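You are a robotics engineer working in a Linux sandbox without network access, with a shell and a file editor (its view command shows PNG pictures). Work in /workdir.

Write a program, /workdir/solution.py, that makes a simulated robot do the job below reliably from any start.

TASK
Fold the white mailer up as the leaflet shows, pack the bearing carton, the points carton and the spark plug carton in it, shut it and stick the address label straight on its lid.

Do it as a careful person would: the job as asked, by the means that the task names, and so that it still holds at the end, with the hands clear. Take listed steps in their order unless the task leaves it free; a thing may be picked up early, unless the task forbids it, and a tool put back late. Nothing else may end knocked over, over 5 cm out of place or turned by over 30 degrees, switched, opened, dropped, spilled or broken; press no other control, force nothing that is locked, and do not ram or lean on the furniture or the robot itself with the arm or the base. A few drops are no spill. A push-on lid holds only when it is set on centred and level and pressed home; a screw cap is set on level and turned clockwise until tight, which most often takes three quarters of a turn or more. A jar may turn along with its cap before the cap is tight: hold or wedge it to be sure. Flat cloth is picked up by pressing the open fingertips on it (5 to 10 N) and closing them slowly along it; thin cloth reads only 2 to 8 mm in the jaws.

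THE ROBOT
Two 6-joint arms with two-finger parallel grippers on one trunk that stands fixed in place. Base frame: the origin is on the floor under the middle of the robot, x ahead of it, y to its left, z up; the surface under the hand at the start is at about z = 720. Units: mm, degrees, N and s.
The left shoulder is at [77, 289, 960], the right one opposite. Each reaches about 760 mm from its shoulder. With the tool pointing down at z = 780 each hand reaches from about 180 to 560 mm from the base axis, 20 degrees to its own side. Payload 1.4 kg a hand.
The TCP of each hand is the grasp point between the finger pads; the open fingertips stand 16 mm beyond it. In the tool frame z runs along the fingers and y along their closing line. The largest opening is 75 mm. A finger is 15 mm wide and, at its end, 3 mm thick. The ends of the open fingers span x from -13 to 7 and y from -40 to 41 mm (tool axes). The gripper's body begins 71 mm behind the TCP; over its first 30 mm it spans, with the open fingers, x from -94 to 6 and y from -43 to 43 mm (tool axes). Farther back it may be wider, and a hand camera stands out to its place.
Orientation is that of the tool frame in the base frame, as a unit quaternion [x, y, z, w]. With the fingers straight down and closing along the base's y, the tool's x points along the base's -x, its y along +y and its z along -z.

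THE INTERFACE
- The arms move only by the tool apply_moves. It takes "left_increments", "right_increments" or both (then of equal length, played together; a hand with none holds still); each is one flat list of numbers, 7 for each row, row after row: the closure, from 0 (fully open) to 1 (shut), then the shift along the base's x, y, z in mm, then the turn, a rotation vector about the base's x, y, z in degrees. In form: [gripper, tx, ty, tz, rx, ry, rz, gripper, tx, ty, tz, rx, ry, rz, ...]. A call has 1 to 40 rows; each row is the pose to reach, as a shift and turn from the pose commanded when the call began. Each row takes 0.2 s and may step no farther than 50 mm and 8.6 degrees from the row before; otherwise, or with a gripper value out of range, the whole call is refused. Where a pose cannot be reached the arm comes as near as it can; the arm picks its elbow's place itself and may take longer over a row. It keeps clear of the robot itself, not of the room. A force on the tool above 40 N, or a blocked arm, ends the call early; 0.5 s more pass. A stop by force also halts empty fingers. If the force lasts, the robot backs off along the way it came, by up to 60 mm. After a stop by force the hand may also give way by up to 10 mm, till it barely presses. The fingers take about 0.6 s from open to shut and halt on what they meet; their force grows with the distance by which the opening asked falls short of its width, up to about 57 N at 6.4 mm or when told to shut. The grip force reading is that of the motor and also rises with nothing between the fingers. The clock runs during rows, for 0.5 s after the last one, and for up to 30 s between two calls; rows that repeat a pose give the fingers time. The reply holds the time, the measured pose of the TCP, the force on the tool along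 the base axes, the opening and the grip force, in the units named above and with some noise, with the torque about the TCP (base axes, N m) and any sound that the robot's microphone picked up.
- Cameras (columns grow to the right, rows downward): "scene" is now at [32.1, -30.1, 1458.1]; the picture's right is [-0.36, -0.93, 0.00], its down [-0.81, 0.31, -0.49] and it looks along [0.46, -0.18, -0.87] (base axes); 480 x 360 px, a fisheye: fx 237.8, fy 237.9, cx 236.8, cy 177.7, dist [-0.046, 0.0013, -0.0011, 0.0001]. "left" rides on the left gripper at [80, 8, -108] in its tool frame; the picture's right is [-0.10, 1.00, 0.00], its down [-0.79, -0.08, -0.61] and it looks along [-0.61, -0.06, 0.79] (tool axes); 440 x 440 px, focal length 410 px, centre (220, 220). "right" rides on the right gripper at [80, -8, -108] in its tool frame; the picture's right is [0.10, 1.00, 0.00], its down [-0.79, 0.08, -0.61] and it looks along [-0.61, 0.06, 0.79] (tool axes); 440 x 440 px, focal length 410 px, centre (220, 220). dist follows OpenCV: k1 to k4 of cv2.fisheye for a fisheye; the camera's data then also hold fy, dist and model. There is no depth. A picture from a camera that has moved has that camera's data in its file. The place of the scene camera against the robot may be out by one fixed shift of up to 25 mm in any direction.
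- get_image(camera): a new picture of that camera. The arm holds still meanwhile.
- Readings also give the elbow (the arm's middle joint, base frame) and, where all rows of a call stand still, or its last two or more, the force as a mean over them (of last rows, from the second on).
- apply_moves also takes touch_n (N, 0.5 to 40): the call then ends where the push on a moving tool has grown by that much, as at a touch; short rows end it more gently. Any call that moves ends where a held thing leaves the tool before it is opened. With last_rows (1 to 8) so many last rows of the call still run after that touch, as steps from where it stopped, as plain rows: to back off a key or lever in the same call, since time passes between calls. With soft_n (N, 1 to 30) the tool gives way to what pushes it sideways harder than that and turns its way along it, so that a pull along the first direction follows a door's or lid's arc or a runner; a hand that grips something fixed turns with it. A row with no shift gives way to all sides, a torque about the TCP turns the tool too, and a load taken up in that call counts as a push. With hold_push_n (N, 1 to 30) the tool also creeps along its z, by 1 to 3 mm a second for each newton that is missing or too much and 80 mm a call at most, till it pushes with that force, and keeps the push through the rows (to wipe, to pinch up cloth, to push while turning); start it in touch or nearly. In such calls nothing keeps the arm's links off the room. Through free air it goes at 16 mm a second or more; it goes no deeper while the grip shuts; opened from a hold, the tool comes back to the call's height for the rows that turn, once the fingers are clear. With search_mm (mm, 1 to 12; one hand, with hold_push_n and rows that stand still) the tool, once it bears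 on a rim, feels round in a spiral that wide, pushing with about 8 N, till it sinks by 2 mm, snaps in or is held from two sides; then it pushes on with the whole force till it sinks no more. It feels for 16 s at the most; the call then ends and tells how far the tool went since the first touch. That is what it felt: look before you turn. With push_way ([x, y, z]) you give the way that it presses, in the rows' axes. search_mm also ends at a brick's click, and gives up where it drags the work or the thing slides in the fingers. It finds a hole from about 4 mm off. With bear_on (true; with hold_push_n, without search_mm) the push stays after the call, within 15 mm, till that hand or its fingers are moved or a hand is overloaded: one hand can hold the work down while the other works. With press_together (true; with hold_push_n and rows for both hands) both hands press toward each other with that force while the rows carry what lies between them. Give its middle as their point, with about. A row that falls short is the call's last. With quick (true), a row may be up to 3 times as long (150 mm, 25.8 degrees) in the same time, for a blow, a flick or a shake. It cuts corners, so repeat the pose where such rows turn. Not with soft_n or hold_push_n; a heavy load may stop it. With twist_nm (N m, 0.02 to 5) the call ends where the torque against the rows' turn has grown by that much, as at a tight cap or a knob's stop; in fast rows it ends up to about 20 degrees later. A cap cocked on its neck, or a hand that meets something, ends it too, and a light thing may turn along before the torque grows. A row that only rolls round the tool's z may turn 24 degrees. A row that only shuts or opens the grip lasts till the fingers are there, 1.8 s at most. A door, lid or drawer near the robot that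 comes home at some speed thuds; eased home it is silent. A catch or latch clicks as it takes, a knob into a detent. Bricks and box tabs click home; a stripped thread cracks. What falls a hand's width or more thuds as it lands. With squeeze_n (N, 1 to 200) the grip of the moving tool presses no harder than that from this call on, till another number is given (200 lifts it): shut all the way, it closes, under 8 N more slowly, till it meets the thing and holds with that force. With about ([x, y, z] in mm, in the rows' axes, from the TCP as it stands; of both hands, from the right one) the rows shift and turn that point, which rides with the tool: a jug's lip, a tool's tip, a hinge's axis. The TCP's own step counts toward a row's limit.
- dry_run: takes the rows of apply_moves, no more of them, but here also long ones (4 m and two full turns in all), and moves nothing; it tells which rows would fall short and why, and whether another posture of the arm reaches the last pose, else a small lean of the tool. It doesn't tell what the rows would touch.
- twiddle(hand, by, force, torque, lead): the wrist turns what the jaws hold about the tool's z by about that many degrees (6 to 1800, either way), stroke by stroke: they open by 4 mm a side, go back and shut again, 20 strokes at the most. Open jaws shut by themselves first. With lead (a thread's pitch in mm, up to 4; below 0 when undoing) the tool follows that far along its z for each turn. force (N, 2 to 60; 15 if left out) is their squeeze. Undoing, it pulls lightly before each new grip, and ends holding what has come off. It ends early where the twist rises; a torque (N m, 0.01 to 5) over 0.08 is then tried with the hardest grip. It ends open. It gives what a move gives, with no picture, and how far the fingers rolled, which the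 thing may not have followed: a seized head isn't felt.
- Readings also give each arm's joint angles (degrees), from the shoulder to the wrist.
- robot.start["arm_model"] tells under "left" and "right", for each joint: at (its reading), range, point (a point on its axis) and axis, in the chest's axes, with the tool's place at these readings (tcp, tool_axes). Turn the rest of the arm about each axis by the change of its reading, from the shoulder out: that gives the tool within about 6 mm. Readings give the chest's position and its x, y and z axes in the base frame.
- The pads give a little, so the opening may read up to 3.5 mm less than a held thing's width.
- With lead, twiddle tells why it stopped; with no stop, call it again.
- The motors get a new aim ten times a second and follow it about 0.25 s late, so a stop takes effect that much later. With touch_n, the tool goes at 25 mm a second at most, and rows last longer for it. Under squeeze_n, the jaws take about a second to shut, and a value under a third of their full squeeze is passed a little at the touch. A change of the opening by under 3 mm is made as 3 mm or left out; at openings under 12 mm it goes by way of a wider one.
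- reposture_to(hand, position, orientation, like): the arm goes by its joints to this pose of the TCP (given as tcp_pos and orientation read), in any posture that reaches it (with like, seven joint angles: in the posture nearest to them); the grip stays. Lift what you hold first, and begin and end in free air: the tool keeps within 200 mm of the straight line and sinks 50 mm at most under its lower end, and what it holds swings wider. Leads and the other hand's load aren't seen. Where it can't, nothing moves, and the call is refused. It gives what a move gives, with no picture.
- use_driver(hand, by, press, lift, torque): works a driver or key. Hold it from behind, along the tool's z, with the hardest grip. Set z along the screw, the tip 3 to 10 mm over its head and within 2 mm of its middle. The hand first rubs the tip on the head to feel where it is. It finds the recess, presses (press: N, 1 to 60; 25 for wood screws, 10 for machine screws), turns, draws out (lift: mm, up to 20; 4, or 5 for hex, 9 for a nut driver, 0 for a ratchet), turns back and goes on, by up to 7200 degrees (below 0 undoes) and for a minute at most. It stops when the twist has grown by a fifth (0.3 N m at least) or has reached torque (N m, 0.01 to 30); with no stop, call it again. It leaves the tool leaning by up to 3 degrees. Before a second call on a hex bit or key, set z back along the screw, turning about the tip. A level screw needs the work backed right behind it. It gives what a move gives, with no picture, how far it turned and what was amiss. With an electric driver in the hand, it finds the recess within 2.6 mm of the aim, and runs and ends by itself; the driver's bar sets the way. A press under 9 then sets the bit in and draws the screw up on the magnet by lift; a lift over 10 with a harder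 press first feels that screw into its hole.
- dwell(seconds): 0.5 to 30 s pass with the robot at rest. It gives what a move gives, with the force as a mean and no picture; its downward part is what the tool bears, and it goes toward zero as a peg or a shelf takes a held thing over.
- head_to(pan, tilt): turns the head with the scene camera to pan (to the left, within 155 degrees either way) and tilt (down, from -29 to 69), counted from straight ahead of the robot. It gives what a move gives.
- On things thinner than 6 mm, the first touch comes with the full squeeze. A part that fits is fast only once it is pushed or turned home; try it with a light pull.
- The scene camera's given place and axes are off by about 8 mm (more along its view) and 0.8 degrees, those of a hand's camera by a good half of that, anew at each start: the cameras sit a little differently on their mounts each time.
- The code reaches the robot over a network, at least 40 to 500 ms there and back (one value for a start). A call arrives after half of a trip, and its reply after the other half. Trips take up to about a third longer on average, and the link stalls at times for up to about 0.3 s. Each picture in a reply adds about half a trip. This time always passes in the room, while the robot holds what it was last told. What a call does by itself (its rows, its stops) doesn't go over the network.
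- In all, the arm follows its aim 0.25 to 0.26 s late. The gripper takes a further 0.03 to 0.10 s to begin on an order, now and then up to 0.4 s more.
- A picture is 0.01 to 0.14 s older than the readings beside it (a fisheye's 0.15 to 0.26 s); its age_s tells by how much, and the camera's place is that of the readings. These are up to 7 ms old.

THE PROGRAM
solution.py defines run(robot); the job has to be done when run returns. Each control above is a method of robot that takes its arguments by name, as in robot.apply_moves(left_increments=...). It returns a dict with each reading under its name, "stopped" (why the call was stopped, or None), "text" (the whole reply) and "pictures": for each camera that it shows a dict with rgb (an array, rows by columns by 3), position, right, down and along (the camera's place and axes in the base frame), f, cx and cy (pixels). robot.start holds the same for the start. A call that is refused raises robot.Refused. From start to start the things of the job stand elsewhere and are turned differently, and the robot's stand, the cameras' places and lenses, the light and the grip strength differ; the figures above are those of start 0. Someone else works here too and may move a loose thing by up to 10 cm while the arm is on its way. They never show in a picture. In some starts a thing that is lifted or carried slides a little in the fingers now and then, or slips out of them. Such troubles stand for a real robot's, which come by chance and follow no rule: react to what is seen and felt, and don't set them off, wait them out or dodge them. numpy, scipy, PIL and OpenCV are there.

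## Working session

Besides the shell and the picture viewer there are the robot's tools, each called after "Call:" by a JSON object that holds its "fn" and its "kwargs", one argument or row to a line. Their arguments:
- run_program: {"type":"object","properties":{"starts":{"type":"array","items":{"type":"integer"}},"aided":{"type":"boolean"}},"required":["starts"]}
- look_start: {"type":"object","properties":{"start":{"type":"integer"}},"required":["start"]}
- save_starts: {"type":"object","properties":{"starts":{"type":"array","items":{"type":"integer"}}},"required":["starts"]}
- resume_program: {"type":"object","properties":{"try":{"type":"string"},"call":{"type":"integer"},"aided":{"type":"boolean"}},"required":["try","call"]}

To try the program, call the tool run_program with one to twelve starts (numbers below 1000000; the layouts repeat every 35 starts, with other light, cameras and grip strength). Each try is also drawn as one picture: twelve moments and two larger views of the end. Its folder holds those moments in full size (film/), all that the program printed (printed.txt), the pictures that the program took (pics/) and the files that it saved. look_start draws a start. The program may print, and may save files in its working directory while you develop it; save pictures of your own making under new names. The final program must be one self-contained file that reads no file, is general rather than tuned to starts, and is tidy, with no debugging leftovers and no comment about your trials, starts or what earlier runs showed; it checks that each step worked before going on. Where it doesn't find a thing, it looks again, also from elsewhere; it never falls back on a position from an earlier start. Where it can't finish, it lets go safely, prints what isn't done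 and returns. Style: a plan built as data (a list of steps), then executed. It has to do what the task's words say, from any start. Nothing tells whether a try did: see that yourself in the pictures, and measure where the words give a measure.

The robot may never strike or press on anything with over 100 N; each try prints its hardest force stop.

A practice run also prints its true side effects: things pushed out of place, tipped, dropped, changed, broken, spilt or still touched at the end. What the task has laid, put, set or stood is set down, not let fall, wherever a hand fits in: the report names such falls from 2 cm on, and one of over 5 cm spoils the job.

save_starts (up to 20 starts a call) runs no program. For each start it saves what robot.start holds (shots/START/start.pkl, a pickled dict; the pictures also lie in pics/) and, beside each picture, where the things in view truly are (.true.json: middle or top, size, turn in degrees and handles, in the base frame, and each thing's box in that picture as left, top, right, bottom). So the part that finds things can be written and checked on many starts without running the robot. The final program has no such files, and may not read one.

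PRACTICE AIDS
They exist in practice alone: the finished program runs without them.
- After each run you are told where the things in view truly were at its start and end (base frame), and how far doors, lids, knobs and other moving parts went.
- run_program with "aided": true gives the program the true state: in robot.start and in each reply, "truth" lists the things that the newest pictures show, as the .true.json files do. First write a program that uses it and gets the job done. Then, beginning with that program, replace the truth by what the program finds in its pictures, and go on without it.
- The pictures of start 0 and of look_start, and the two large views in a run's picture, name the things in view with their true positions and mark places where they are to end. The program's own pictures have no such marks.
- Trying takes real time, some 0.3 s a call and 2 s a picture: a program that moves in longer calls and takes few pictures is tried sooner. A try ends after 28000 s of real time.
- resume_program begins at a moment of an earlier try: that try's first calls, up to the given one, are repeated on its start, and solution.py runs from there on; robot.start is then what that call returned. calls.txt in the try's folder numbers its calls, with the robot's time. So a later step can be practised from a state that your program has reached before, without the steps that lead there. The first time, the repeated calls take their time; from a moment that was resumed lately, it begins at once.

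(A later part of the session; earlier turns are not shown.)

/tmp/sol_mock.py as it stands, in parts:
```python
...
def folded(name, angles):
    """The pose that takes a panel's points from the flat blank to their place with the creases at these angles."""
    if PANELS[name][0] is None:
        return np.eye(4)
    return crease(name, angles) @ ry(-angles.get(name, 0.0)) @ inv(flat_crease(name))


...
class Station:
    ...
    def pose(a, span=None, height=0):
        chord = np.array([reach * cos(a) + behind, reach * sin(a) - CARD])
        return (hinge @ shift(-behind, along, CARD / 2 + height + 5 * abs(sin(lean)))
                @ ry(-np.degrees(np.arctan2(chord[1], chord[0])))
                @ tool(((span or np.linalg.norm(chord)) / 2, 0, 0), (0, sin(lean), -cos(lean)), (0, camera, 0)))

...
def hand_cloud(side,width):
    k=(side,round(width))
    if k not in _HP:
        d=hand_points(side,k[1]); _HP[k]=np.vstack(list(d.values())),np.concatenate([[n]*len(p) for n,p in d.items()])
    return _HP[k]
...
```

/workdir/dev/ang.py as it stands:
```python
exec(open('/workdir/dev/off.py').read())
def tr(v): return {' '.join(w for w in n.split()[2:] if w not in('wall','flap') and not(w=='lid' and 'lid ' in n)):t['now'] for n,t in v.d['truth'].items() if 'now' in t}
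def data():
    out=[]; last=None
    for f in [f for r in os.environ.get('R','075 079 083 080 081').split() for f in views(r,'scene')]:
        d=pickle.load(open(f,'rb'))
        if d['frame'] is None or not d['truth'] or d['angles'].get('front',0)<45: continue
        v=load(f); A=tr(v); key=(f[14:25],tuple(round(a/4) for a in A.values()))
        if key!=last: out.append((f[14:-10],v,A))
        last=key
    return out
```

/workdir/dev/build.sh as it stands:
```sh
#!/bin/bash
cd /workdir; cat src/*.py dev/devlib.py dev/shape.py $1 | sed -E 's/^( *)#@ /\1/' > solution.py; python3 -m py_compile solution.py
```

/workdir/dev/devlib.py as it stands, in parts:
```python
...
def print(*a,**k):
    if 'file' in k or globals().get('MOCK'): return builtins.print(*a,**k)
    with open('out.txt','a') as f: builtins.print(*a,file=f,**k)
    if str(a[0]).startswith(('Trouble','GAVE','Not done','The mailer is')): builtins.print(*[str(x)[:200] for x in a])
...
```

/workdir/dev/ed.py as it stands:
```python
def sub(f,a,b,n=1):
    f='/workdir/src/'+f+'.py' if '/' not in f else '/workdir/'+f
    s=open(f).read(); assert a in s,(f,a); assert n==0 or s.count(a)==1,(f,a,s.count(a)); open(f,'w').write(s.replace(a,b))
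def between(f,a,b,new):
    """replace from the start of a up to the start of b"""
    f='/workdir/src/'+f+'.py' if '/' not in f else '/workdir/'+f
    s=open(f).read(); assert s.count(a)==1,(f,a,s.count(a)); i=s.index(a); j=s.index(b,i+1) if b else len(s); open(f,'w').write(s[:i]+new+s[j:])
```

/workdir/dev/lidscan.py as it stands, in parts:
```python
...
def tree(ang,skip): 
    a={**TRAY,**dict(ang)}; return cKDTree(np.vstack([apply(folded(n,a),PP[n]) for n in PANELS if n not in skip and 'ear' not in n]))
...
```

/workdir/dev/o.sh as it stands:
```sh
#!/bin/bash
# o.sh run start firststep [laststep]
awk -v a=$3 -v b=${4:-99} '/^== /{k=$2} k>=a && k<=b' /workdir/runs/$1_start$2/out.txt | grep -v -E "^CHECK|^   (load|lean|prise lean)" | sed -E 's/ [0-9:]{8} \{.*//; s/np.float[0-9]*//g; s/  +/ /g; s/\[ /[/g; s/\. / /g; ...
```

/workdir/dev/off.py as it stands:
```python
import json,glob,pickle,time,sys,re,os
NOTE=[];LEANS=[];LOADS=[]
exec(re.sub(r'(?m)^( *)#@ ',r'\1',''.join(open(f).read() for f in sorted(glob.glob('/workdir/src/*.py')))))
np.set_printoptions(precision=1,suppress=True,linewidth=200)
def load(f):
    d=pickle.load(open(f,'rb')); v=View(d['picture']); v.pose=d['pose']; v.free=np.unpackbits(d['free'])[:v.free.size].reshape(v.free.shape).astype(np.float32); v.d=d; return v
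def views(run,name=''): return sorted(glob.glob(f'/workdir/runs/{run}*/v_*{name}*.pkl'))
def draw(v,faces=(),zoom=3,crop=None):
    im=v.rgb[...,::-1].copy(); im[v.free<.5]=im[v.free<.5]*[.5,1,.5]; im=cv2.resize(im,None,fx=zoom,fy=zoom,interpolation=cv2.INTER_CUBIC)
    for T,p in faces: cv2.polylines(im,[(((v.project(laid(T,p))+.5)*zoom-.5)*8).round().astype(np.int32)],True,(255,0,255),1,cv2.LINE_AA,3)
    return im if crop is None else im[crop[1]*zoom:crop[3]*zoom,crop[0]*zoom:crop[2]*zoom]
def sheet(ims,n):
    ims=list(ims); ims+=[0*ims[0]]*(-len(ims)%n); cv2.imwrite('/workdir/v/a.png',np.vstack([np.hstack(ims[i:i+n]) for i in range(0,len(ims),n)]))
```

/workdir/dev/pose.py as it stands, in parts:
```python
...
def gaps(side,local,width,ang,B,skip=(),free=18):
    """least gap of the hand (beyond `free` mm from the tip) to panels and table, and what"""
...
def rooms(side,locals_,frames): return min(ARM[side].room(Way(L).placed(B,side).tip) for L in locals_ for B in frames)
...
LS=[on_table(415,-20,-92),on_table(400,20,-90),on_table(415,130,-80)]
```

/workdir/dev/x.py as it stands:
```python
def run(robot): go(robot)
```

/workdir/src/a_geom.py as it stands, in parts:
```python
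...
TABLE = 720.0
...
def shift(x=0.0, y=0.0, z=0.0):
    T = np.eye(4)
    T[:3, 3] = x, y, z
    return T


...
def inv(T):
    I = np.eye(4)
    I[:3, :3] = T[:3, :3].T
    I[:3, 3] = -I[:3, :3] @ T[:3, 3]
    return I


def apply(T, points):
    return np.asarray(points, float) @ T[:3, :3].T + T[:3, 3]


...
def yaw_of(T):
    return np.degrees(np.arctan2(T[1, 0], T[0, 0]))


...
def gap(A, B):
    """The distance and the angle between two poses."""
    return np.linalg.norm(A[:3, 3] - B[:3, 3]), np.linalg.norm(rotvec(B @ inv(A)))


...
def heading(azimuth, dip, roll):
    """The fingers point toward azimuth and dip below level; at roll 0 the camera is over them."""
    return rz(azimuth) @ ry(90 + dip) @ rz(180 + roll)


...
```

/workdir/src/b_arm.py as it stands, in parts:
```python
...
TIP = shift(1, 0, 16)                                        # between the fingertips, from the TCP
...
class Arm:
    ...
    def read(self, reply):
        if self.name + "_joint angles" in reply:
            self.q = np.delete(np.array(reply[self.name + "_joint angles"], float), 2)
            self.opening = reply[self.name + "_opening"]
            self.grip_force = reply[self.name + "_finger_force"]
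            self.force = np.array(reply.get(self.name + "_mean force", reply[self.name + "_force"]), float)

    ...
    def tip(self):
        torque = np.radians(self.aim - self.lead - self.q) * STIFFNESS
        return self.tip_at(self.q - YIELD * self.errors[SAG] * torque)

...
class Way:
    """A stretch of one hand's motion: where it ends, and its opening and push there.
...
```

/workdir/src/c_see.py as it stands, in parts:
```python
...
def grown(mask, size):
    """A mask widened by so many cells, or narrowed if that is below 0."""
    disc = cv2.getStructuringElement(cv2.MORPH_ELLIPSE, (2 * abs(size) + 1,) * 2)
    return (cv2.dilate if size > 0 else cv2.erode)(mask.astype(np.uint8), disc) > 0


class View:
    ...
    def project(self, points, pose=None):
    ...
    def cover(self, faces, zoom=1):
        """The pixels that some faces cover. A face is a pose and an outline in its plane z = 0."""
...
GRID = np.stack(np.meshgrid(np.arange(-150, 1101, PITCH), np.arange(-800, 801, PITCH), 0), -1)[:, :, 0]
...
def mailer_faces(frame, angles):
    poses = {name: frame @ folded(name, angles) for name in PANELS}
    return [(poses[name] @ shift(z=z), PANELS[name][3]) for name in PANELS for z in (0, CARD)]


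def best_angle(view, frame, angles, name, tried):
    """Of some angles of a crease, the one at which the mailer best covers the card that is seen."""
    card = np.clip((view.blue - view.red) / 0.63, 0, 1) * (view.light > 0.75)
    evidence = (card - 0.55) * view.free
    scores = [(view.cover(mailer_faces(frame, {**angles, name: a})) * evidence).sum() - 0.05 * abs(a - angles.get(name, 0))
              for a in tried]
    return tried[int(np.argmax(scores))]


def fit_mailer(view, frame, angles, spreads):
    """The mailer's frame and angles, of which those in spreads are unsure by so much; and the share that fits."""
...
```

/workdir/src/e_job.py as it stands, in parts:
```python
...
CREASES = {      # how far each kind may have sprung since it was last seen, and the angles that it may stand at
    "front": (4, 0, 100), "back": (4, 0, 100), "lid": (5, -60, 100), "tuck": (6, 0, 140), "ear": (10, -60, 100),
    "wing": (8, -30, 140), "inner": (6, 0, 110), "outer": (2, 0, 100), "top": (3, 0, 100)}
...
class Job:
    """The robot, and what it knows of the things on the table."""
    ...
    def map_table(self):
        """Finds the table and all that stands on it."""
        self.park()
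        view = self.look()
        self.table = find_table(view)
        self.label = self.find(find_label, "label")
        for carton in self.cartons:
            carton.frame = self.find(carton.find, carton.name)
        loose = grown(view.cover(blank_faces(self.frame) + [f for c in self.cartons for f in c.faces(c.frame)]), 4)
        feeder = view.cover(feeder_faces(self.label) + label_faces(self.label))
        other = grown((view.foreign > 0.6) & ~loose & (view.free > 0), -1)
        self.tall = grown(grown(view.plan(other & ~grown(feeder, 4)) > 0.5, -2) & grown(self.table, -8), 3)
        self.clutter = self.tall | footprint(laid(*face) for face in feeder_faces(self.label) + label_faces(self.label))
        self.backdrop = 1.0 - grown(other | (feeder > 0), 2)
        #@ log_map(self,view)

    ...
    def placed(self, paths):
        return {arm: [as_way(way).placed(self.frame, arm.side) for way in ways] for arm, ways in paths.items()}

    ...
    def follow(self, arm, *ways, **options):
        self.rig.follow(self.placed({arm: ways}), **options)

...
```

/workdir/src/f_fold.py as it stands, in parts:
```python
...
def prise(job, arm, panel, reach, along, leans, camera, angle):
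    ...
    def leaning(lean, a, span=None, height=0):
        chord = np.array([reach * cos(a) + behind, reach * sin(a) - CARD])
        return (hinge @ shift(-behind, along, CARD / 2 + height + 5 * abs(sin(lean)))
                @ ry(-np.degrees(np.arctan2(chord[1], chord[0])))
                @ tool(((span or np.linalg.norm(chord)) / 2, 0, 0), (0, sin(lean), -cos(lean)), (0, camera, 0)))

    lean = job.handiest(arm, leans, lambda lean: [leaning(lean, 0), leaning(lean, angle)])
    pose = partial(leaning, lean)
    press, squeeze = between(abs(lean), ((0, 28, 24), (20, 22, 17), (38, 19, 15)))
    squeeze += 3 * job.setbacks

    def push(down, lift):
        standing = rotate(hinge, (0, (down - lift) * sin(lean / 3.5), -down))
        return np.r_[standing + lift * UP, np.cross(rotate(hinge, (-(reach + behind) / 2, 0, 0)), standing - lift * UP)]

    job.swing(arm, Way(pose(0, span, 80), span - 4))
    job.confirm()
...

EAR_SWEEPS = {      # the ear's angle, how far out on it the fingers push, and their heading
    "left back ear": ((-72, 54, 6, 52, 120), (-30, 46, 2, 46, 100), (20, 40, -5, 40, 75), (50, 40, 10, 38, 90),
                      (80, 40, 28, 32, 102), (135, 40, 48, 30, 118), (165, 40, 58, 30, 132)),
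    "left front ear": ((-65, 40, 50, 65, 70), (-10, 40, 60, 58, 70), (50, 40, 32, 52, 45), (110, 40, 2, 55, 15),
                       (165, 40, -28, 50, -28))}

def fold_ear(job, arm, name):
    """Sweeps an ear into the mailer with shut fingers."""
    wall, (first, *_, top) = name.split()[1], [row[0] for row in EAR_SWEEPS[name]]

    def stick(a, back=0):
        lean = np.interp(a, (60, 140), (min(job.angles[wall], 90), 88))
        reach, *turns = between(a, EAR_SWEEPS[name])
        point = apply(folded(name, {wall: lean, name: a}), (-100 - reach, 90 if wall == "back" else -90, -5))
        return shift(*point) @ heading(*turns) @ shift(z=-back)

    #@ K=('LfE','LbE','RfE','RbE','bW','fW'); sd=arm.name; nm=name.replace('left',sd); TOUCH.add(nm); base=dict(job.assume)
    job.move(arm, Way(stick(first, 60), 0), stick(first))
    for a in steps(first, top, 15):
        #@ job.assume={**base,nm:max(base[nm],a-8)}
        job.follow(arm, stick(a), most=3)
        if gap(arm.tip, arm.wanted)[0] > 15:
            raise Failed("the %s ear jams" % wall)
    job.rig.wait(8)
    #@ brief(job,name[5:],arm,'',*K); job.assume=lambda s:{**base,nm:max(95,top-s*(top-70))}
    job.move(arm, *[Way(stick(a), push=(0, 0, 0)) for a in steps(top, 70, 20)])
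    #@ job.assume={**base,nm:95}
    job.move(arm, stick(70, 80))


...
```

Call:
{"fn": "run_program", "kwargs": {
  "starts": [0,6,14,17,21],
  "aided": true
}}

```text
start 0: the program ran to its end; ended at 1440 s after 728 calls; force stops 0; side effects: pk mailer is still touched; pk mailer left front ear is still touched; picture: runs/088_start0/film.png
truly, at the start (base frame, mm): white mailer middle [450.0, -81.0, 721.0], turned 85.0 degrees; bearing carton middle [496.0, 320.0, 729.0], turned 100.0 degrees; white mailer inside top [446.0, -81.0, 723.0], turned 85.0 degrees; points carton middle [330.0, -422.0, 730.0], turned -4.0 degrees; spark plug carton middle [368.0, 302.0, 732.0], turned -171.0 degrees; address label middle [611.0, -418.0, 795.0], turned -78.0 degrees; white mailer right lid wing middle [277.0, 50.0, 721.0], turned to 0.0 degrees (shut 90.0, open 0.0); white mailer right back ear middle [371.0, 54.0, 721.0], turned to 0.0 degrees (shut 90.0, open 0.0); white mailer left lid wing middle [256.0, -179.0, 721.0], turned to 0.0 degrees (shut 90.0, open 0.0); white mailer left back ear middle [348.0, -200.0, 721.0], turned to 0.0 degrees (shut 90.0, open 0.0); white mailer lid middle [268.0, -65.0, 721.0], turned to -0.0 degrees (shut 90.0, open 0.0); white mailer right wall top middle [465.0, 86.0, 721.0], turned to 0.0 degrees (shut 90.0, open 0.0); white mailer right inner wall middle [468.0, 119.0, 721.0], turned to 0.0 degrees (shut 90.0, open 0.0); white mailer right outer wall middle [462.0, 52.0, 721.0], turned to 0.0 degrees (shut 90.0, open 0.0); white mailer back wall middle [358.0, -73.0, 721.0], turned to -0.0 degrees (shut 90.0, open 0.0); white mailer tuck flap middle [181.0, -57.0, 721.0], turned to -0.0 degrees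 (shut 90.0, open 0.0)
truly, at the end (base frame, mm): white mailer middle [420.0, 14.0, 721.0], turned -94.0 degrees; spark plug carton middle [357.0, 357.0, 732.0], turned -140.0 degrees; address label middle [611.0, -418.0, 795.0], turned -78.0 degrees; white mailer left front ear middle [382.0, 141.0, 750.0], turned to 28.0 degrees (shut 90.0, open 0.0); white mailer front wall middle [361.0, 18.0, 752.0], turned to 94.4 degrees (shut 90.0, open 0.0); white mailer left outer wall middle [429.0, 148.0, 721.0], turned to -0.0 degrees (shut 90.0, open 0.0); white mailer left wall top middle [432.0, 182.0, 721.0], turned to 0.1 degrees (shut 90.0, open 0.0); white mailer back wall middle [491.0, 9.0, 750.0], turned to 70.9 degrees (shut 90.0, open 0.0); white mailer left inner wall middle [434.0, 213.0, 732.0], turned to 20.2 degrees (shut 90.0, open 0.0); white mailer left back ear middle [472.0, 110.0, 758.0], turned to 92.4 degrees (shut 90.0, open 0.0); white mailer right outer wall middle [411.0, -119.0, 722.0], turned to 0.0 degrees (shut 90.0, open 0.0); white mailer right front ear middle [342.0, -106.0, 751.0], turned to -21.3 degrees (shut 90.0, open 0.0); white mailer right back ear middle [488.0, -117.0, 747.0], turned to -13.3 degrees (shut 90.0, open 0.0); white mailer lid middle [520.0, 7.0, 836.0], turned to 1.2 degrees (shut 90.0, open 0.0); white mailer left lid wing middle [527.0, 122.0, 838.0], turned to 2.3 degrees (shut 90.0, open 0.0); white mailer right lid wing middle [512.0, -107.0, 837.0], turned to 0.0 degrees (shut 90.0, open 0.0)
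truly, parts that move: white mailer right lid wing turns from 90 (shut) to 0 (open) degrees: 0 at the start, 0 to 0.1 on the way, 0 at the end; white mailer right back ear turns from 90 (shut) to 0 (open) degrees: 0 at the start, -27.8 to 0.1 on the way, -13.3 at the end; white mailer left lid wing turns from 90 (shut) to 0 (open) degrees: 0 at the start, -12.4 to 34.1 on the way, 2.3 at the end; white mailer left back ear turns from 90 (shut) to 0 (open) degrees: 0 at the start, -27.8 to 155.1 on the way, 92.4 at the end; white mailer lid turns from 90 (shut) to 0 (open) degrees: -0 at the start, -6.8 to 10 on the way, 1.2 at the end; white mailer right wall top turns from 90 (shut) to 0 (open) degrees: 0 at the start, -0.3 to 3.6 on the way, -0.3 at the end; white mailer right inner wall turns from 90 (shut) to 0 (open) degrees: 0 at the start, 0 to 42 on the way, 20.5 at the end; white mailer right outer wall turns from 90 (shut) to 0 (open) degrees: 0 at the start, -0.1 to 0.2 on the way, 0 at the end
Trouble as I tried to lift the front wall's edge: the edge slipped from the finger.
Trouble as I tried to fold the left ears in: the front ear jams.
GAVE UP fold the left ears in

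start 6: the program ran to its end; ended at 981 s after 540 calls; force stops 0; side effects: pk mailer is still touched; pk mailer left front ear is still touched; picture: runs/088_start6/film.png
truly, at the start (base frame, mm): white mailer middle [374.0, 7.0, 721.0], turned -97.0 degrees; bearing carton middle [482.0, 288.0, 729.0], turned 159.0 degrees; white mailer inside top [378.0, 6.0, 723.0], turned -97.0 degrees; points carton middle [425.0, -264.0, 730.0], turned 171.0 degrees; spark plug carton middle [390.0, 443.0, 732.0], turned -62.0 degrees; address label middle [566.0, -240.0, 795.0], turned -102.0 degrees; white mailer left inner wall middle [400.0, 206.0, 721.0], turned to 0.0 degrees (shut 90.0, open 0.0); white mailer left front ear middle [300.0, 144.0, 721.0], turned to -0.0 degrees (shut 90.0, open 0.0); white mailer left wall top middle [395.0, 173.0, 721.0], turned to 0.0 degrees (shut 90.0, open 0.0); white mailer right front ear middle [268.0, -108.0, 721.0], turned to -0.0 degrees (shut 90.0, open 0.0); white mailer right outer wall middle [357.0, -126.0, 721.0], turned to 0.0 degrees (shut 90.0, open 0.0); white mailer right wall top middle [353.0, -160.0, 721.0], turned to 0.0 degrees (shut 90.0, open 0.0); white mailer left outer wall middle [391.0, 139.0, 721.0], turned to 0.0 degrees (shut 90.0, open 0.0); white mailer right inner wall middle [348.0, -193.0, 721.0], turned to 0.0 degrees (shut 90.0, open 0.0); white mailer front wall middle [283.0, 18.0, 721.0], turned to 0.0 degrees (shut 90.0, open 0.0); white mailer right back ear middle [448.0, -131.0, 721.0], turned to 0.0 degrees (shut 90.0, open 0.0)
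truly, at the end (base frame, mm): white mailer middle [402.0, 41.0, 721.0], turned -88.0 degrees; spark plug carton middle [390.0, 443.0, 732.0], turned -62.0 degrees; white mailer left front ear middle [364.0, 145.0, 751.0], turned to 79.4 degrees (shut 90.0, open 0.0); white mailer front wall middle [341.0, 39.0, 752.0], turned to 90.3 degrees (shut 90.0, open 0.0); white mailer left outer wall middle [397.0, 175.0, 722.0], turned to 0.0 degrees (shut 90.0, open 0.0); white mailer left wall top middle [396.0, 209.0, 721.0], turned to -0.0 degrees (shut 90.0, open 0.0); white mailer left back ear middle [443.0, 142.0, 758.0], turned to 91.4 degrees (shut 90.0, open 0.0); white mailer back wall middle [474.0, 44.0, 751.0], turned to 71.6 degrees (shut 90.0, open 0.0); white mailer left inner wall middle [395.0, 241.0, 732.0], turned to 19.9 degrees (shut 90.0, open 0.0); white mailer right outer wall middle [408.0, -93.0, 722.0], turned to 0.0 degrees (shut 90.0, open 0.0); white mailer right front ear middle [340.0, -88.0, 751.0], turned to -11.7 degrees (shut 90.0, open 0.0); white mailer left lid wing middle [497.0, 160.0, 838.0], turned to 2.2 degrees (shut 90.0, open 0.0); white mailer right back ear middle [485.0, -82.0, 747.0], turned to -15.1 degrees (shut 90.0, open 0.0); white mailer lid middle [501.0, 45.0, 836.0], turned to 0.6 degrees (shut 90.0, open 0.0); white mailer right lid wing middle [506.0, -69.0, 838.0], turned to 0.0 degrees (shut 90.0, open 0.0); white mailer right inner wall middle [410.0, -158.0, 732.0], turned to 19.8 degrees (shut 90.0, open 0.0)
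truly, parts that move: white mailer left inner wall turns from 90 (shut) to 0 (open) degrees: 0 at the start, -0.1 to 41.5 on the way, 19.9 at the end; white mailer left front ear turns from 90 (shut) to 0 (open) degrees: -0 at the start, -25.8 to 79.4 on the way, 79.4 at the end; white mailer left wall top turns from 90 (shut) to 0 (open) degrees: 0 at the start, -0.3 to 0.3 on the way, -0 at the end; white mailer right front ear turns from 90 (shut) to 0 (open) degrees: -0 at the start, -25.8 to -0 on the way, -11.7 at the end; white mailer right outer wall turns from 90 (shut) to 0 (open) degrees: 0 at the start, -0.1 to 1.3 on the way, 0 at the end; white mailer right wall top turns from 90 (shut) to 0 (open) degrees: 0 at the start, -0.4 to 0.7 on the way, -0.4 at the end; white mailer left outer wall turns from 90 (shut) to 0 (open) degrees: 0 at the start, 0 to 2.3 on the way, 0 at the end; white mailer right inner wall turns from 90 (shut) to 0 (open) degrees: 0 at the start, -0.1 to 41.2 on the way, 19.8 at the end
Trouble as I tried to fold the left ears in: the front ear jams.
GAVE UP fold the left ears in

start 14: the program ran to its end; ended at 1412 s after 658 calls; force stops 0; side effects: pk mailer is still touched; pk mailer left front ear is still touched; picture: runs/088_start14/film.png
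truly, at the start (base frame, mm): white mailer middle [314.0, -17.0, 721.0], turned -68.0 degrees; bearing carton middle [411.0, 326.0, 729.0], turned 74.0 degrees; white mailer inside top [318.0, -15.0, 723.0], turned -68.0 degrees; points carton middle [263.0, -471.0, 730.0], turned -175.0 degrees; spark plug carton middle [253.0, 385.0, 732.0], turned 135.0 degrees; address label middle [447.0, -369.0, 795.0], turned -124.0 degrees; white mailer right front ear middle [278.0, -169.0, 721.0], turned to -0.0 degrees (shut 90.0, open 0.0); white mailer right outer wall middle [364.0, -141.0, 721.0], turned to 0.0 degrees (shut 90.0, open 0.0); white mailer right wall top middle [377.0, -173.0, 721.0], turned to 0.0 degrees (shut 90.0, open 0.0); white mailer right inner wall middle [390.0, -203.0, 721.0], turned to 0.0 degrees (shut 90.0, open 0.0); white mailer left outer wall middle [263.0, 107.0, 721.0], turned to 0.0 degrees (shut 90.0, open 0.0); white mailer left front ear middle [182.0, 67.0, 721.0], turned to -0.0 degrees (shut 90.0, open 0.0); white mailer front wall middle [229.0, -52.0, 721.0], turned to 0.0 degrees (shut 90.0, open 0.0); white mailer left wall top middle [251.0, 139.0, 721.0], turned to 0.0 degrees (shut 90.0, open 0.0); white mailer left inner wall middle [238.0, 169.0, 721.0], turned to 0.0 degrees (shut 90.0, open 0.0); white mailer left back ear middle [350.0, 135.0, 721.0], turned to 0.0 degrees (shut 90.0, open 0.0)
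truly, at the end (base frame, mm): white mailer middle [410.0, 14.0, 721.0], turned -89.0 degrees; bearing carton middle [550.0, 425.0, 729.0], turned 21.0 degrees; spark plug carton middle [374.0, 463.0, 732.0], turned -160.0 degrees; white mailer left front ear middle [364.0, 136.0, 750.0], turned to 33.2 degrees (shut 90.0, open 0.0); white mailer front wall middle [350.0, 13.0, 752.0], turned to 93.8 degrees (shut 90.0, open 0.0); white mailer left outer wall middle [408.0, 148.0, 722.0], turned to 0.0 degrees (shut 90.0, open 0.0); white mailer left wall top middle [408.0, 182.0, 721.0], turned to -0.1 degrees (shut 90.0, open 0.0); white mailer left inner wall middle [407.0, 213.0, 732.0], turned to 19.9 degrees (shut 90.0, open 0.0); white mailer back wall middle [481.0, 15.0, 751.0], turned to 71.4 degrees (shut 90.0, open 0.0); white mailer left back ear middle [453.0, 115.0, 758.0], turned to 89.6 degrees (shut 90.0, open 0.0); white mailer right outer wall middle [412.0, -120.0, 722.0], turned to 0.0 degrees (shut 90.0, open 0.0); white mailer right front ear middle [339.0, -111.0, 752.0], turned to -28.0 degrees (shut 90.0, open 0.0); white mailer right back ear middle [488.0, -112.0, 747.0], turned to -13.5 degrees (shut 90.0, open 0.0); white mailer lid middle [510.0, 15.0, 836.0], turned to -0.3 degrees (shut 90.0, open 0.0); white mailer left lid wing middle [508.0, 130.0, 837.0], turned to 2.1 degrees (shut 90.0, open 0.0); white mailer right lid wing middle [512.0, -99.0, 837.0], turned to 0.0 degrees (shut 90.0, open 0.0)
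truly, parts that move: white mailer right front ear turns from 90 (shut) to 0 (open) degrees: -0 at the start, -52.2 to 0.1 on the way, -28 at the end; white mailer right outer wall turns from 90 (shut) to 0 (open) degrees: 0 at the start, 0 to 0.2 on the way, 0 at the end; white mailer right wall top turns from 90 (shut) to 0 (open) degrees: 0 at the start, -0.3 to 1.4 on the way, -0.3 at the end; white mailer right inner wall turns from 90 (shut) to 0 (open) degrees: 0 at the start, 0 to 41.3 on the way, 19.9 at the end; white mailer left outer wall turns from 90 (shut) to 0 (open) degrees: 0 at the start, -0.1 to 3.1 on the way, 0 at the end; white mailer left front ear turns from 90 (shut) to 0 (open) degrees: -0 at the start, -52.2 to 33.2 on the way, 33.2 at the end; white mailer front wall turns from 90 (shut) to 0 (open) degrees: 0 at the start, 0 to 153 on the way, 93.8 at the end; white mailer left wall top turns from 90 (shut) to 0 (open) degrees: 0 at the start, -0.3 to 2.4 on the way, -0.1 at the end
Trouble as I tried to lift the front wall's edge: the edge slipped from the finger.
Trouble as I tried to fold the left ears in: the front ear jams.
GAVE UP fold the left ears in

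start 17: the program ran to its end; ended at 718 s after 345 calls; force stops 0; side effects: none; picture: runs/088_start17/film.png
truly, at the start (base frame, mm): white mailer middle [461.0, 112.0, 721.0], turned -112.0 degrees; bearing carton middle [676.0, 241.0, 729.0], turned 115.0 degrees; white mailer inside top [465.0, 111.0, 723.0], turned -112.0 degrees; points carton middle [573.0, -191.0, 730.0], turned 141.0 degrees; spark plug carton middle [626.0, 393.0, 732.0], turned 44.0 degrees; address label middle [649.0, -233.0, 795.0], turned -92.0 degrees; white mailer front wall middle [376.0, 146.0, 721.0], turned to 0.0 degrees (shut 90.0, open 0.0); white mailer right front ear middle [329.0, 28.0, 721.0], turned to -0.0 degrees (shut 90.0, open 0.0); white mailer left front ear middle [424.0, 264.0, 721.0], turned to -0.0 degrees (shut 90.0, open 0.0); white mailer right outer wall middle [411.0, -12.0, 721.0], turned to 0.0 degrees (shut 90.0, open 0.0); white mailer left outer wall middle [511.0, 237.0, 721.0], turned to 0.0 degrees (shut 90.0, open 0.0); white mailer right wall top middle [398.0, -44.0, 721.0], turned to 0.0 degrees (shut 90.0, open 0.0); white mailer left wall top middle [523.0, 268.0, 721.0], turned to 0.0 degrees (shut 90.0, open 0.0); white mailer right inner wall middle [386.0, -74.0, 721.0], turned to 0.0 degrees (shut 90.0, open 0.0); white mailer back wall middle [546.0, 78.0, 721.0], turned to -0.0 degrees (shut 90.0, open 0.0); white mailer left inner wall middle [536.0, 299.0, 721.0], turned to 0.0 degrees (shut 90.0, open 0.0)
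truly, at the end (base frame, mm): white mailer middle [429.0, 21.0, 722.0], turned -92.0 degrees; bearing carton middle [676.0, 241.0, 729.0], turned 115.0 degrees; white mailer inside top [433.0, 21.0, 723.0], turned -92.0 degrees; points carton middle [423.0, -353.0, 730.0], turned 89.0 degrees; spark plug carton middle [626.0, 393.0, 732.0], turned 44.0 degrees; address label middle [649.0, -233.0, 795.0], turned -92.0 degrees; white mailer left inner wall middle [437.0, 220.0, 732.0], turned to 19.6 degrees (shut 90.0, open 0.0); white mailer right inner wall middle [422.0, -178.0, 732.0], turned to 20.8 degrees (shut 90.0, open 0.0); white mailer left front ear middle [363.0, 151.0, 749.0], turned to -11.0 degrees (shut 90.0, open 0.0); white mailer left wall top middle [436.0, 189.0, 722.0], turned to -0.1 degrees (shut 90.0, open 0.0); white mailer right wall top middle [423.0, -147.0, 722.0], turned to -0.2 degrees (shut 90.0, open 0.0); white mailer right front ear middle [353.0, -103.0, 749.0], turned to -11.0 degrees (shut 90.0, open 0.0); white mailer left outer wall middle [435.0, 155.0, 722.0], turned to 0.0 degrees (shut 90.0, open 0.0); white mailer right outer wall middle [424.0, -113.0, 722.0], turned to 0.0 degrees (shut 90.0, open 0.0); white mailer right back ear middle [515.0, -110.0, 722.0], turned to 0.1 degrees (shut 90.0, open 0.0); white mailer left back ear middle [525.0, 145.0, 722.0], turned to 0.0 degrees (shut 90.0, open 0.0)
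truly, parts that move: white mailer front wall turns from 90 (shut) to 0 (open) degrees: 0 at the start, 0 to 145.1 on the way, 80.2 at the end; white mailer right front ear turns from 90 (shut) to 0 (open) degrees: -0 at the start, -24.5 to -0 on the way, -11 at the end; white mailer left front ear turns from 90 (shut) to 0 (open) degrees: -0 at the start, -24.5 to -0 on the way, -11 at the end; white mailer right outer wall turns from 90 (shut) to 0 (open) degrees: 0 at the start, -0.1 to 0 on the way, 0 at the end; white mailer left outer wall turns from 90 (shut) to 0 (open) degrees: 0 at the start, -0.1 to 0 on the way, 0 at the end; white mailer right wall top turns from 90 (shut) to 0 (open) degrees: 0 at the start, -0.2 to 3.2 on the way, -0.2 at the end; white mailer left wall top turns from 90 (shut) to 0 (open) degrees: 0 at the start, -0.1 to 1.9 on the way, -0.1 at the end; white mailer right inner wall turns from 90 (shut) to 0 (open) degrees: 0 at the start, 0 to 42.1 on the way, 20.8 at the end
Trouble as I tried to fold the front wall up: the front stands at -1 degrees.
GAVE UP fold the front wall up

start 21: the program ran to its end; ended at 1004 s after 536 calls; force stops 0; side effects: pk mailer is still touched; pk mailer left front ear is still touched; picture: runs/088_start21/film.png
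truly, at the start (base frame, mm): white mailer middle [426.0, 30.0, 721.0], turned -81.0 degrees; bearing carton middle [583.0, 246.0, 729.0], turned -21.0 degrees; white mailer inside top [429.0, 30.0, 723.0], turned -81.0 degrees; points carton middle [482.0, -301.0, 730.0], turned -98.0 degrees; spark plug carton middle [401.0, 323.0, 732.0], turned 136.0 degrees; address label middle [558.0, -283.0, 795.0], turned -92.0 degrees; white mailer right front ear middle [355.0, -110.0, 721.0], turned to -0.0 degrees (shut 90.0, open 0.0); white mailer right wall top middle [451.0, -136.0, 721.0], turned to 0.0 degrees (shut 90.0, open 0.0); white mailer right outer wall middle [446.0, -103.0, 721.0], turned to 0.0 degrees (shut 90.0, open 0.0); white mailer right inner wall middle [456.0, -169.0, 721.0], turned to 0.0 degrees (shut 90.0, open 0.0); white mailer left front ear middle [316.0, 142.0, 721.0], turned to -0.0 degrees (shut 90.0, open 0.0); white mailer left outer wall middle [405.0, 162.0, 721.0], turned to 0.0 degrees (shut 90.0, open 0.0); white mailer left wall top middle [400.0, 196.0, 721.0], turned to 0.0 degrees (shut 90.0, open 0.0); white mailer front wall middle [335.0, 16.0, 721.0], turned to 0.0 degrees (shut 90.0, open 0.0); white mailer left inner wall middle [395.0, 229.0, 721.0], turned to 0.0 degrees (shut 90.0, open 0.0); white mailer right back ear middle [535.0, -82.0, 721.0], turned to 0.0 degrees (shut 90.0, open 0.0)
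truly, at the end (base frame, mm): white mailer middle [407.0, 26.0, 721.0], turned -89.0 degrees; spark plug carton middle [382.0, 380.0, 732.0], turned -160.0 degrees; white mailer left front ear middle [357.0, 150.0, 750.0], turned to 22.5 degrees (shut 90.0, open 0.0); white mailer front wall middle [348.0, 25.0, 752.0], turned to 95.4 degrees (shut 90.0, open 0.0); white mailer left outer wall middle [405.0, 160.0, 721.0], turned to -0.0 degrees (shut 90.0, open 0.0); white mailer left wall top middle [404.0, 194.0, 721.0], turned to -0.1 degrees (shut 90.0, open 0.0); white mailer back wall middle [479.0, 27.0, 750.0], turned to 70.0 degrees (shut 90.0, open 0.0); white mailer left inner wall middle [404.0, 225.0, 732.0], turned to 20.4 degrees (shut 90.0, open 0.0); white mailer left back ear middle [451.0, 126.0, 758.0], turned to 90.6 degrees (shut 90.0, open 0.0); white mailer right outer wall middle [409.0, -108.0, 722.0], turned to 0.0 degrees (shut 90.0, open 0.0); white mailer right front ear middle [346.0, -102.0, 751.0], turned to -8.0 degrees (shut 90.0, open 0.0); white mailer right back ear middle [486.0, -100.0, 747.0], turned to -11.4 degrees (shut 90.0, open 0.0); white mailer lid middle [509.0, 28.0, 835.0], turned to 0.7 degrees (shut 90.0, open 0.0); white mailer left lid wing middle [507.0, 142.0, 837.0], turned to 2.2 degrees (shut 90.0, open 0.0); white mailer right lid wing middle [511.0, -87.0, 837.0], turned to 0.0 degrees (shut 90.0, open 0.0); white mailer right inner wall middle [410.0, -173.0, 732.0], turned to 20.3 degrees (shut 90.0, open 0.0)
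truly, parts that move: white mailer right front ear turns from 90 (shut) to 0 (open) degrees: -0 at the start, -19.8 to -0 on the way, -8 at the end; white mailer right wall top turns from 90 (shut) to 0 (open) degrees: 0 at the start, -0.2 to 0.6 on the way, -0.2 at the end; white mailer right outer wall turns from 90 (shut) to 0 (open) degrees: 0 at the start, -0.1 to 0.2 on the way, 0 at the end; white mailer right inner wall turns from 90 (shut) to 0 (open) degrees: 0 at the start, 0 to 42.5 on the way, 20.3 at the end; white mailer left front ear turns from 90 (shut) to 0 (open) degrees: -0 at the start, -19.8 to 22.5 on the way, 22.5 at the end; white mailer left outer wall turns from 90 (shut) to 0 (open) degrees: 0 at the start, 0 to 2.2 on the way, -0 at the end; white mailer left wall top turns from 90 (shut) to 0 (open) degrees: 0 at the start, -0.2 to 0.8 on the way, -0.1 at the end; white mailer front wall turns from 90 (shut) to 0 (open) degrees: 0 at the start, 0 to 143.4 on the way, 95.4 at the end
Trouble as I tried to fold the left ears in: the front ear jams.
GAVE UP fold the left ears in
```

```bash
cd /workdir; tail -n 12 runs/088_start6/moves.txt | cut -c1-120; W=200 dev/o.sh 088 17 6 | tail -n 6; for s in 0 14; do W=200 dev/o.sh 088 $s 5 5 | grep -E "caught|prised"; done;  for s in 6 17 21; do W=200 dev/o.sh 088 $s 5 5 | grep -E "caught|prised"; done
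```

```text
525 l want[-181.    3.   77.] miss[-0.  3. -3.] push[0. 0. 0.] w0 g37 dq[-0. -1. -1.  2. -1. -2.]
526 l want[-111. -104.   25.] miss[-2. -6. -3.] push[0. 0. 0.] w0 g38 dq[ 0.  1. -1. -2.  0.  0.]
527 l want[-120. -100.   25.] miss[-1. -3. -2.] push[0.2 0.4 0.2] w0 g38 dq[-0.  1.  0. -1. -1.  1.]
528 l want[-128.  -94.   26.] miss[-0. -1. -0.] push[0.3 0.6 0.3] w0 g37 dq[-1.  1.  0. -2. -1.  1.]
529 l want[-135.  -86.   27.] miss[ 1. -0.  0.] push[0.3 0.8 0.1] w0 g37 dq[-1.  1.  0. -2. -1.  0.]
530 l want[-139.  -76.   28.] miss[-2. -1. -1.] push[0.2 0.8 0. ] w0 g37 dq[-0.  1.  0. -1. -1.  1.]
531 l want[-140.  -67.   29.] miss[-1.  8.  2.] push[0.4 0.8 0.2] w0 g38 dq[-0.  1. -1.  0. -2. -1.]
532 l want[-140.  -56.   31.] miss[ 1. -1. -1.] push[0.5 0.1 0.4] w0 g37 dq[-0.  1. -1.  1. -1. -1.]
533 l want[-136.  -47.   32.] miss[-1. -2. -3.] push[0.1 0.  0.7] w0 g38 dq[-0.  1. -1.  1. -2. -1.]
534 l want[-131.  -39.   33.] miss[-2. -4. -3.] push[-0.  -0.   1.3] w0 g38 dq[-0.  1. -1. -1. -2. -0.]
535 l want[-123.  -32.   34.] miss[-4. -8. -4.] push[0.5 0.3 1.4] w0 g37 dq[ 1.  1. -2. -1. -2.  0.]
536 l want[-114.  -26.   34.] miss[ 0. 13.  8.] push[1.6 1.2 1. ] w0 g37 dq[ 1.  1. -1.  1. -2.  1.]
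[331] front l [-43.1 -11.8 30.3] F[-3.7 -6.4 12.2] w38 g1 fW=144 [430,21,721] -92
[335] eased l [-46.4 -71.5 50.8] F[-1.2 -0.4 0.6] w6 g0 fW=80 [430,21,721] -92
[341] at [416 29] -91.2 share 0.82 err [-12.9 7.8 0.8] f=-1 LfE=-6/-11 RfE=27/-11
Trouble as I tried to fold the front wall up: the front stands at -1 degrees.
GAVE UP fold the front wall up
[345] failed l [-366.9 -96.4 189.5] F[-0.4 1.6 0.2] w22 r [373 -78.4 190.7] F[0.6 1.4 0.2] w75 | LbE=0 LfE=-11 LinW=20 LoutW=0 LWtop=0 RbE=0 RfE=-11 RinW=21 RoutW=0 RWtop=0 | [429, 21, 722] yaw -92 ti
[472] caught l [-50.3 -85.8 5 ] F[-0.7 -3.4 25.8] w65 g21 
[475] prised l [-41 -85.3 5.9] F[-1 1 21.5] w0 g44 fW=1 LinW=20 RinW=21 RWtop=0 [391,11,722] -87
[506] caught l [-49.9 -87.7 5.5] F[-0.2 -2.9 26 ] w60 g28 
[509] prised l [-47.4 -91.4 21.3] F[-0.8 -1.6 27.2] w57 g28 fW=32 LinW=20 RinW=21 RWtop=0 [409,15,722] -89
[348] caught l [-50.3 -85.9 5 ] F[-1.1 -4.2 27.7] w63 g20 
[351] prised l [-46.8 -69.2 5.8] F[-2.7 2.5 22.3] w0 g37 fW=0 LinW=20 LWtop=0 RWtop=0 [398,141,722] -75
[380] caught l [-50.9 -86.4 4.6] F[0.1 -2.9 28 ] w63 g25 
[383] prised l [-50.6 -90.2 21.2] F[-1.2 -1.5 27.8] w57 g25 fW=30 LinW=20 LWtop=0 RinW=20 RWtop=0 [401,142,722] -75
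[294] caught l [-48.5 -86.2 3.8] F[0.3 -2.9 25.5] w63 g20 
[297] prised l [-48 -88.6 19.7] F[-0.9 -0.9 26.7] w57 g26 fW=31 LinW=20 RinW=20 RWtop=0 [400,4,722] -95
[282] caught l [-49.4 -94.8 -4 ] F[2.7 -0.7 20 ] w60 g21 
[285] prised l [-48.3 -90.3 11.6] F[1.8 0.4 21.8] w56 g21 fW=30 LinW=20 RinW=21 RWtop=0 [428,20,721] -92
[285] caught l [-49 -84.3 2.5] F[0.2 -3.2 25.3] w67 g22 
[288] prised l [-47.4 -89.7 19.6] F[-0.1 -1.3 26.3] w57 g20 fW=30 LinW=20 RinW=20 RWtop=0 [415,19,722] -87
```

```bash
cd /workdir; cat > dev/t.py <<'EOF'
exec(open('/workdir/dev/ang.py').read())
v=load('/workdir/runs/088_start17/v_0341_scene.pkl'); print(v.d['angles'],v.d['frame'][:2,3],yaw_of(v.d['frame']))
J=Job.__new__(Job); U=("left front ear","right front ear","front")
ang=dict(v.d['angles']); fr=v.d['frame']
for k in range(2):
    for name in U:
        ang[name]=best_angle(v,fr,ang,name,np.arange(*CREASES[name.split()[-1]][1:],8.0)); print(name,ang[name])
    fr,ang,share=fit_mailer(v,fr,ang,{n:CREASES[n.split()[-1]][0] for n in ang}); print(fr[:2,3],share,{k:round(a) for k,a in ang.items()})
c=v.project(apply(fr,(0,30,30))).astype(int); crop=(c[0]-100,c[1]-70,c[0]+100,c[1]+70)
sheet([draw(v,(),3,crop),draw(v,mailer_faces(v.d['frame'],v.d['angles'])[::2],3,crop)],2)
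EOF
python3 dev/t.py; W=200 dev/o.sh 088 17 5 6 | grep "at \["
```

```text
{'right inner': np.float64(17.79775533417119), 'left inner': np.float64(19.044238569334972), 'front': 84, 'left front ear': -30, 'right front ear': -30} [415.6  28.4] -91.00575511466329
left front ear -60.0
right front ear -36.0
front 0.0
[415.9  28.8] 0.7205298013245033 {'right inner': 18, 'left inner': 20, 'front': 2, 'left front ear': -62, 'right front ear': -49}
left front ear -12.0
right front ear 28.0
front 0.0
[416.1  28.8] 0.7710674157303371 {'right inner': 18, 'left inner': 19, 'front': 2, 'left front ear': -6, 'right front ear': 24}
[265] at [415 27] -90.8 share 0.99 err [-13.3 7.3 1.2]
[268] at [415 27] -90.8 share 0.97 err [-13.2 7.1 1.2]
[291] at [415 28] -91.0 share 0.98 err [-13.6 8.2 1 ]
[294] at [416 28] -91.0 share 0.98 err [-13.5 8.3 1 ]
[303] at [416 28] -91.0 share 0.98 err [-13.4 8.4 1 ]
[341] at [416 29] -91.2 share 0.82 err [-12.9 7.8 0.8] f=-1 LfE=-6/-11 RfE=27/-11
```

View /workdir/v/a.png

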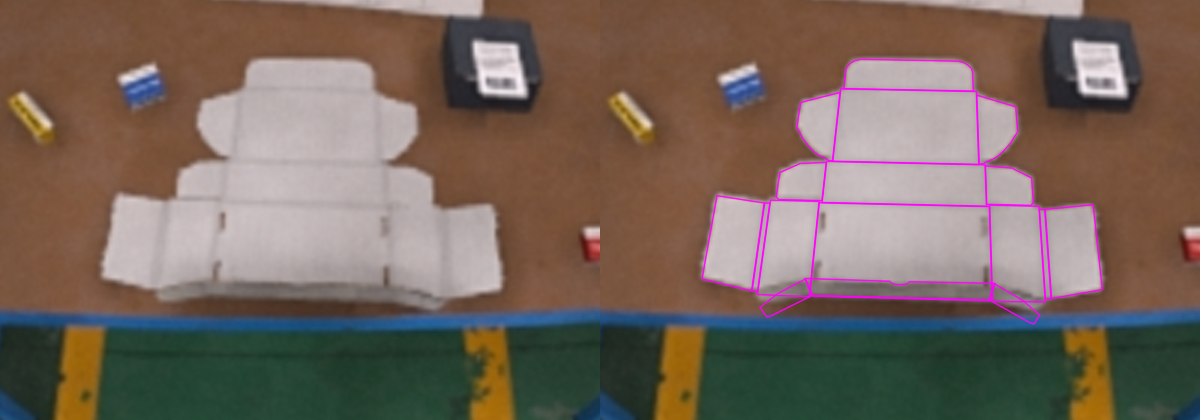

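```bash
cd /workdir/dev; sed -n '/^def find_table/,/^class Carton/p' ../src/c_see.py; python3 - <<'EOF'
from ed import *
sub('c_see','''    card = np.clip((view.blue - view.red) / 0.63, 0, 1) * (view.light > 0.75)
''','''    card = np.interp(view.blue - view.red, (0, 0.63, 0.95, 1.2), (0, 1, 1, 0)) * (view.light > 0.75)
''')
sub('e_job','''        self.backdrop = 1.0 - grown(other | (feeder > 0), 2)
''','''        top = view.cover([(shift(z=TABLE), cv2.convexHull(np.float32(GRID[self.table][:, :2]))[:, 0])])
        self.backdrop = 1.0 - grown(other | (feeder > 0) | (top == 0), 2)
''')
sub('f_fold','((0, 28, 24), (20, 22, 17), (38, 19, 15))','((0, 30, 28), (20, 22, 17), (38, 19, 15))')
between('f_fold','EAR_SWEEPS = {','def fold_ear(','''EAR_SWEEPS = {      # the ear's angle, how far out and how high on it the fingers push, and their heading
    "left back ear": ((-72, 54, 28, 6, 52, 120), (-30, 46, 28, 2, 46, 100), (20, 40, 28, -5, 40, 75), (50, 40, 28, 10, 38, 90),
                      (80, 40, 28, 28, 32, 102), (135, 40, 28, 48, 30, 118), (165, 40, 28, 58, 30, 132)),
    "left front ear": ((-65, 44, 20, 50, 65, 70), (-10, 44, 12, 60, 58, 70), (50, 44, 12, 32, 52, 45), (110, 42, 20, 2, 55, 15),
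                       (165, 40, 22, -28, 50, -28))}


''')
sub('f_fold','''        reach, *turns = between(a, EAR_SWEEPS[name])
        point = apply(folded(name, {wall: lean, name: a}), (-100 - reach, 90 if wall == "back" else -90, -5))''','''        reach, height, *turns = between(a, EAR_SWEEPS[name])
        point = apply(folded(name, {wall: lean, name: a}), (-100 - reach, (62 + height) * (1 if wall == "back" else -1), -5))''')
sub('f_fold','''        job.follow(arm, stick(a), most=3)
        if gap(arm.tip, arm.wanted)[0] > 15:
''','''        job.follow(arm, stick(a), most=5)
        if np.linalg.norm(arm.extra) > 4.5 and gap(arm.tip, arm.wanted)[0] > 15:
''')
EOF
./build.sh dev/x.py; cd ..; python3 dev/t.py | tail -n 4;  V=2 python3 -u dev/mock.py 17 9 9 | cut -c1-170
```

```text
def find_table(view):
    """The cells of the map that belong to the table."""
    bare = grown(view.plan(view.foreign < 0.45) > 0.5, -3)
    _, labels, sizes, _ = cv2.connectedComponentsWithStats(bare.astype(np.uint8))
    parts = [k for k in range(1, len(sizes)) if sizes[k, 4] > 600 and 150 < GRID[labels == k][:, 0].mean() < 850]
    hull = cv2.convexHull(np.argwhere(np.isin(labels, parts))[:, ::-1].astype(np.int32))
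    return grown(cv2.fillConvexPoly(np.zeros(bare.shape, np.uint8), hull, 1), 3)


class Carton:
left front ear -12.0
right front ear -20.0
front 96.0
[415.5  28.8] 0.9856938483547926 {'right inner': 19, 'left inner': 21, 'front': 95, 'left front ear': -15, 'right front ear': -13}
#### layout 17 [(416, 20, -90), (415, 10, -90), (395, 10, -90), (440, 0, -90)]
  == 9 fold the left ears in
    fold_ears1817/fold_ear1771: [l left front ear:f2@30 1]
    fold_ear1774: [l left front ear:f2@28 -1]
    fold_ear1774: [l left front ear:f2@20 -0]
    fold_ear1774: [l left front ear:f2@29 1]
    fold_ear1774: [l left inner:f1@60 1]
    fold_ear1774: [l left inner:f1@62 1]
    fold_ear1774: [l left inner:f1@65 2] [l left inner:plate@73 2]
    fold_ear1774: [l left inner:plate@73 -1]
    fold_ear1774: [l left inner:plate@73 0]
    fold_ears1817/fold_ear1779: [l left inner:plate@73 -1] [l left inner:f1@66 2]
    set_wall1798: true 11 plate/plate BLOCK 1 l 4.0
    fold_ears1821/set_wall1803: true 14 plate/plate
    set_wall1798: [l lid:f1@-0 -1] [l left wing:f2@11 -1] [l lid:f2@-0 -1] [l left wing:f1@23 -1]
    fold_ears1821/set_wall1803: [l lid:f1@6 0] [l left wing:f1@22 -1] [l lid:f2@1 -1]
   6 s
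```

```bash
cd /workdir; cat > dev/t.py <<'EOF'
exec(open('/workdir/dev/pose.py').read())
base={'front':85,'back':85,'left inner':20,'left wing':3,'right front ear':-20,'right back ear':-20}
hold=Way(shift(-12,0,3)@heading(60,57,150)).placed(np.eye(4),-1).tip@inv(TIP); tree=cKDTree(apply(hold,hand_cloud(-1,0)[0]))
def search(name,a,h,azs,dips,rolls,extra):
    ang={**base,**extra,name:a-7}; pt=apply(folded(name,{**ang,name:a}),(-144,(62+h)*(1 if 'back' in name else -1),-5)); R=[]
    for hd in product(azs,dips,rolls):
        L=shift(*pt)@heading(*hd); r=rooms(1,[L],LS)
        if r>4:
            g=gaps(1,L,0,ang,LS[0],free=22); o=tree.query(apply(L@inv(TIP),hand_cloud(1,0)[0][::4]))[0].min()
            R.append((min(r*.7,g[0]*1.5,o/3,10)+.02*(r+g[0]),hd,round(r),round(g[0]),g[1][5:],round(o)))
    R.sort(reverse=True); print(name[5],a,*[x[1:] for x in R[:3]])
for a,az in ((-50,60),(-10,60),(20,45),(50,30),(80,15),(110,0),(135,-15),(165,-30)):
    search('left front ear',a,13,range(az-20,az+21,10),(50,58,66,74),range(az-30,az+61,15),{'left back ear':91,'back':78})
for a,az in ((80,28),(110,38),(135,48),(165,58)):
    search('left back ear',a,13,range(az-20,az+21,10),(32,40,48,56),range(az+45,az+106,15),{'left front ear':-20})
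EOF
python3 dev/t.py
```

```text
f -50 ((60, 58, 90), 4, 0, 'front ear@26', 117) ((60, 66, 90), 11, 0, 'front ear@26', 107) ((40, 58, 60), 10, -1, 'front ear@31', 129)
f -10 ((50, 74, 105), 21, 0, 'front ear@38', 102) ((40, 50, 90), 6, 0, 'front ear@29', 139) ((40, 50, 75), 14, 0, 'front ear@29', 140)
f 20 ((55, 50, 60), 10, 3, 'front ear@22', 123) ((65, 50, 75), 6, 4, 'front ear@22', 116) ((65, 50, 90), 8, 2, 'front ear@24', 127)
f 50 ((50, 50, 90), 19, 5, 'front ear@22', 121) ((40, 50, 75), 25, 5, 'front ear@22', 125) ((50, 50, 75), 18, 4, 'front ear@22', 121)
f 80 ((15, 50, 75), 44, 6, 'front ear@22', 109) ((5, 50, 75), 47, 5, 'inner@73', 110) ((25, 50, 75), 38, 5, 'front ear@22', 109)
f 110 ((-10, 58, 0), 25, 7, 'front ear@22', 80) ((-20, 58, 0), 36, 7, 'front ear@22', 81) ((-20, 58, -15), 21, 7, 'front ear@22', 71)
f 135 ((-5, 58, 30), 45, 5, 'front ear@22', 71) ((5, 58, 45), 48, 4, 'front ear@22', 69) ((-15, 58, 0), 27, 4, 'front ear@22', 70)
f 165 ((-20, 50, -15), 18, 2, 'front ear@22', 64) ((-20, 50, 0), 33, 0, 'back ear@73', 63) ((-30, 58, -30), 11, 1, 'back ear@73', 37)
b 80 ((8, 40, 88), 38, 6, 'wing@73', 124) ((28, 32, 133), 37, 6, 'back ear@22', 119) ((8, 48, 73), 46, 5, 'back ear@22', 116)
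b 110 ((28, 32, 98), 37, 8, 'wing@73', 100) ((38, 32, 128), 30, 11, 'back ear@22', 88) ((38, 32, 98), 32, 7, 'inner@73', 98)
b 135 ((58, 40, 123), 26, 10, 'back ear@22', 49) ((48, 32, 123), 23, 12, 'wing@73', 62) ((58, 40, 138), 26, 8, 'back ear@23', 43)
b 165 ((68, 32, 133), 15, 9, '', 27) ((78, 40, 118), 27, 8, '@101', 26) ((68, 32, 118), 12, 12, 'back ear@23', 35)
```

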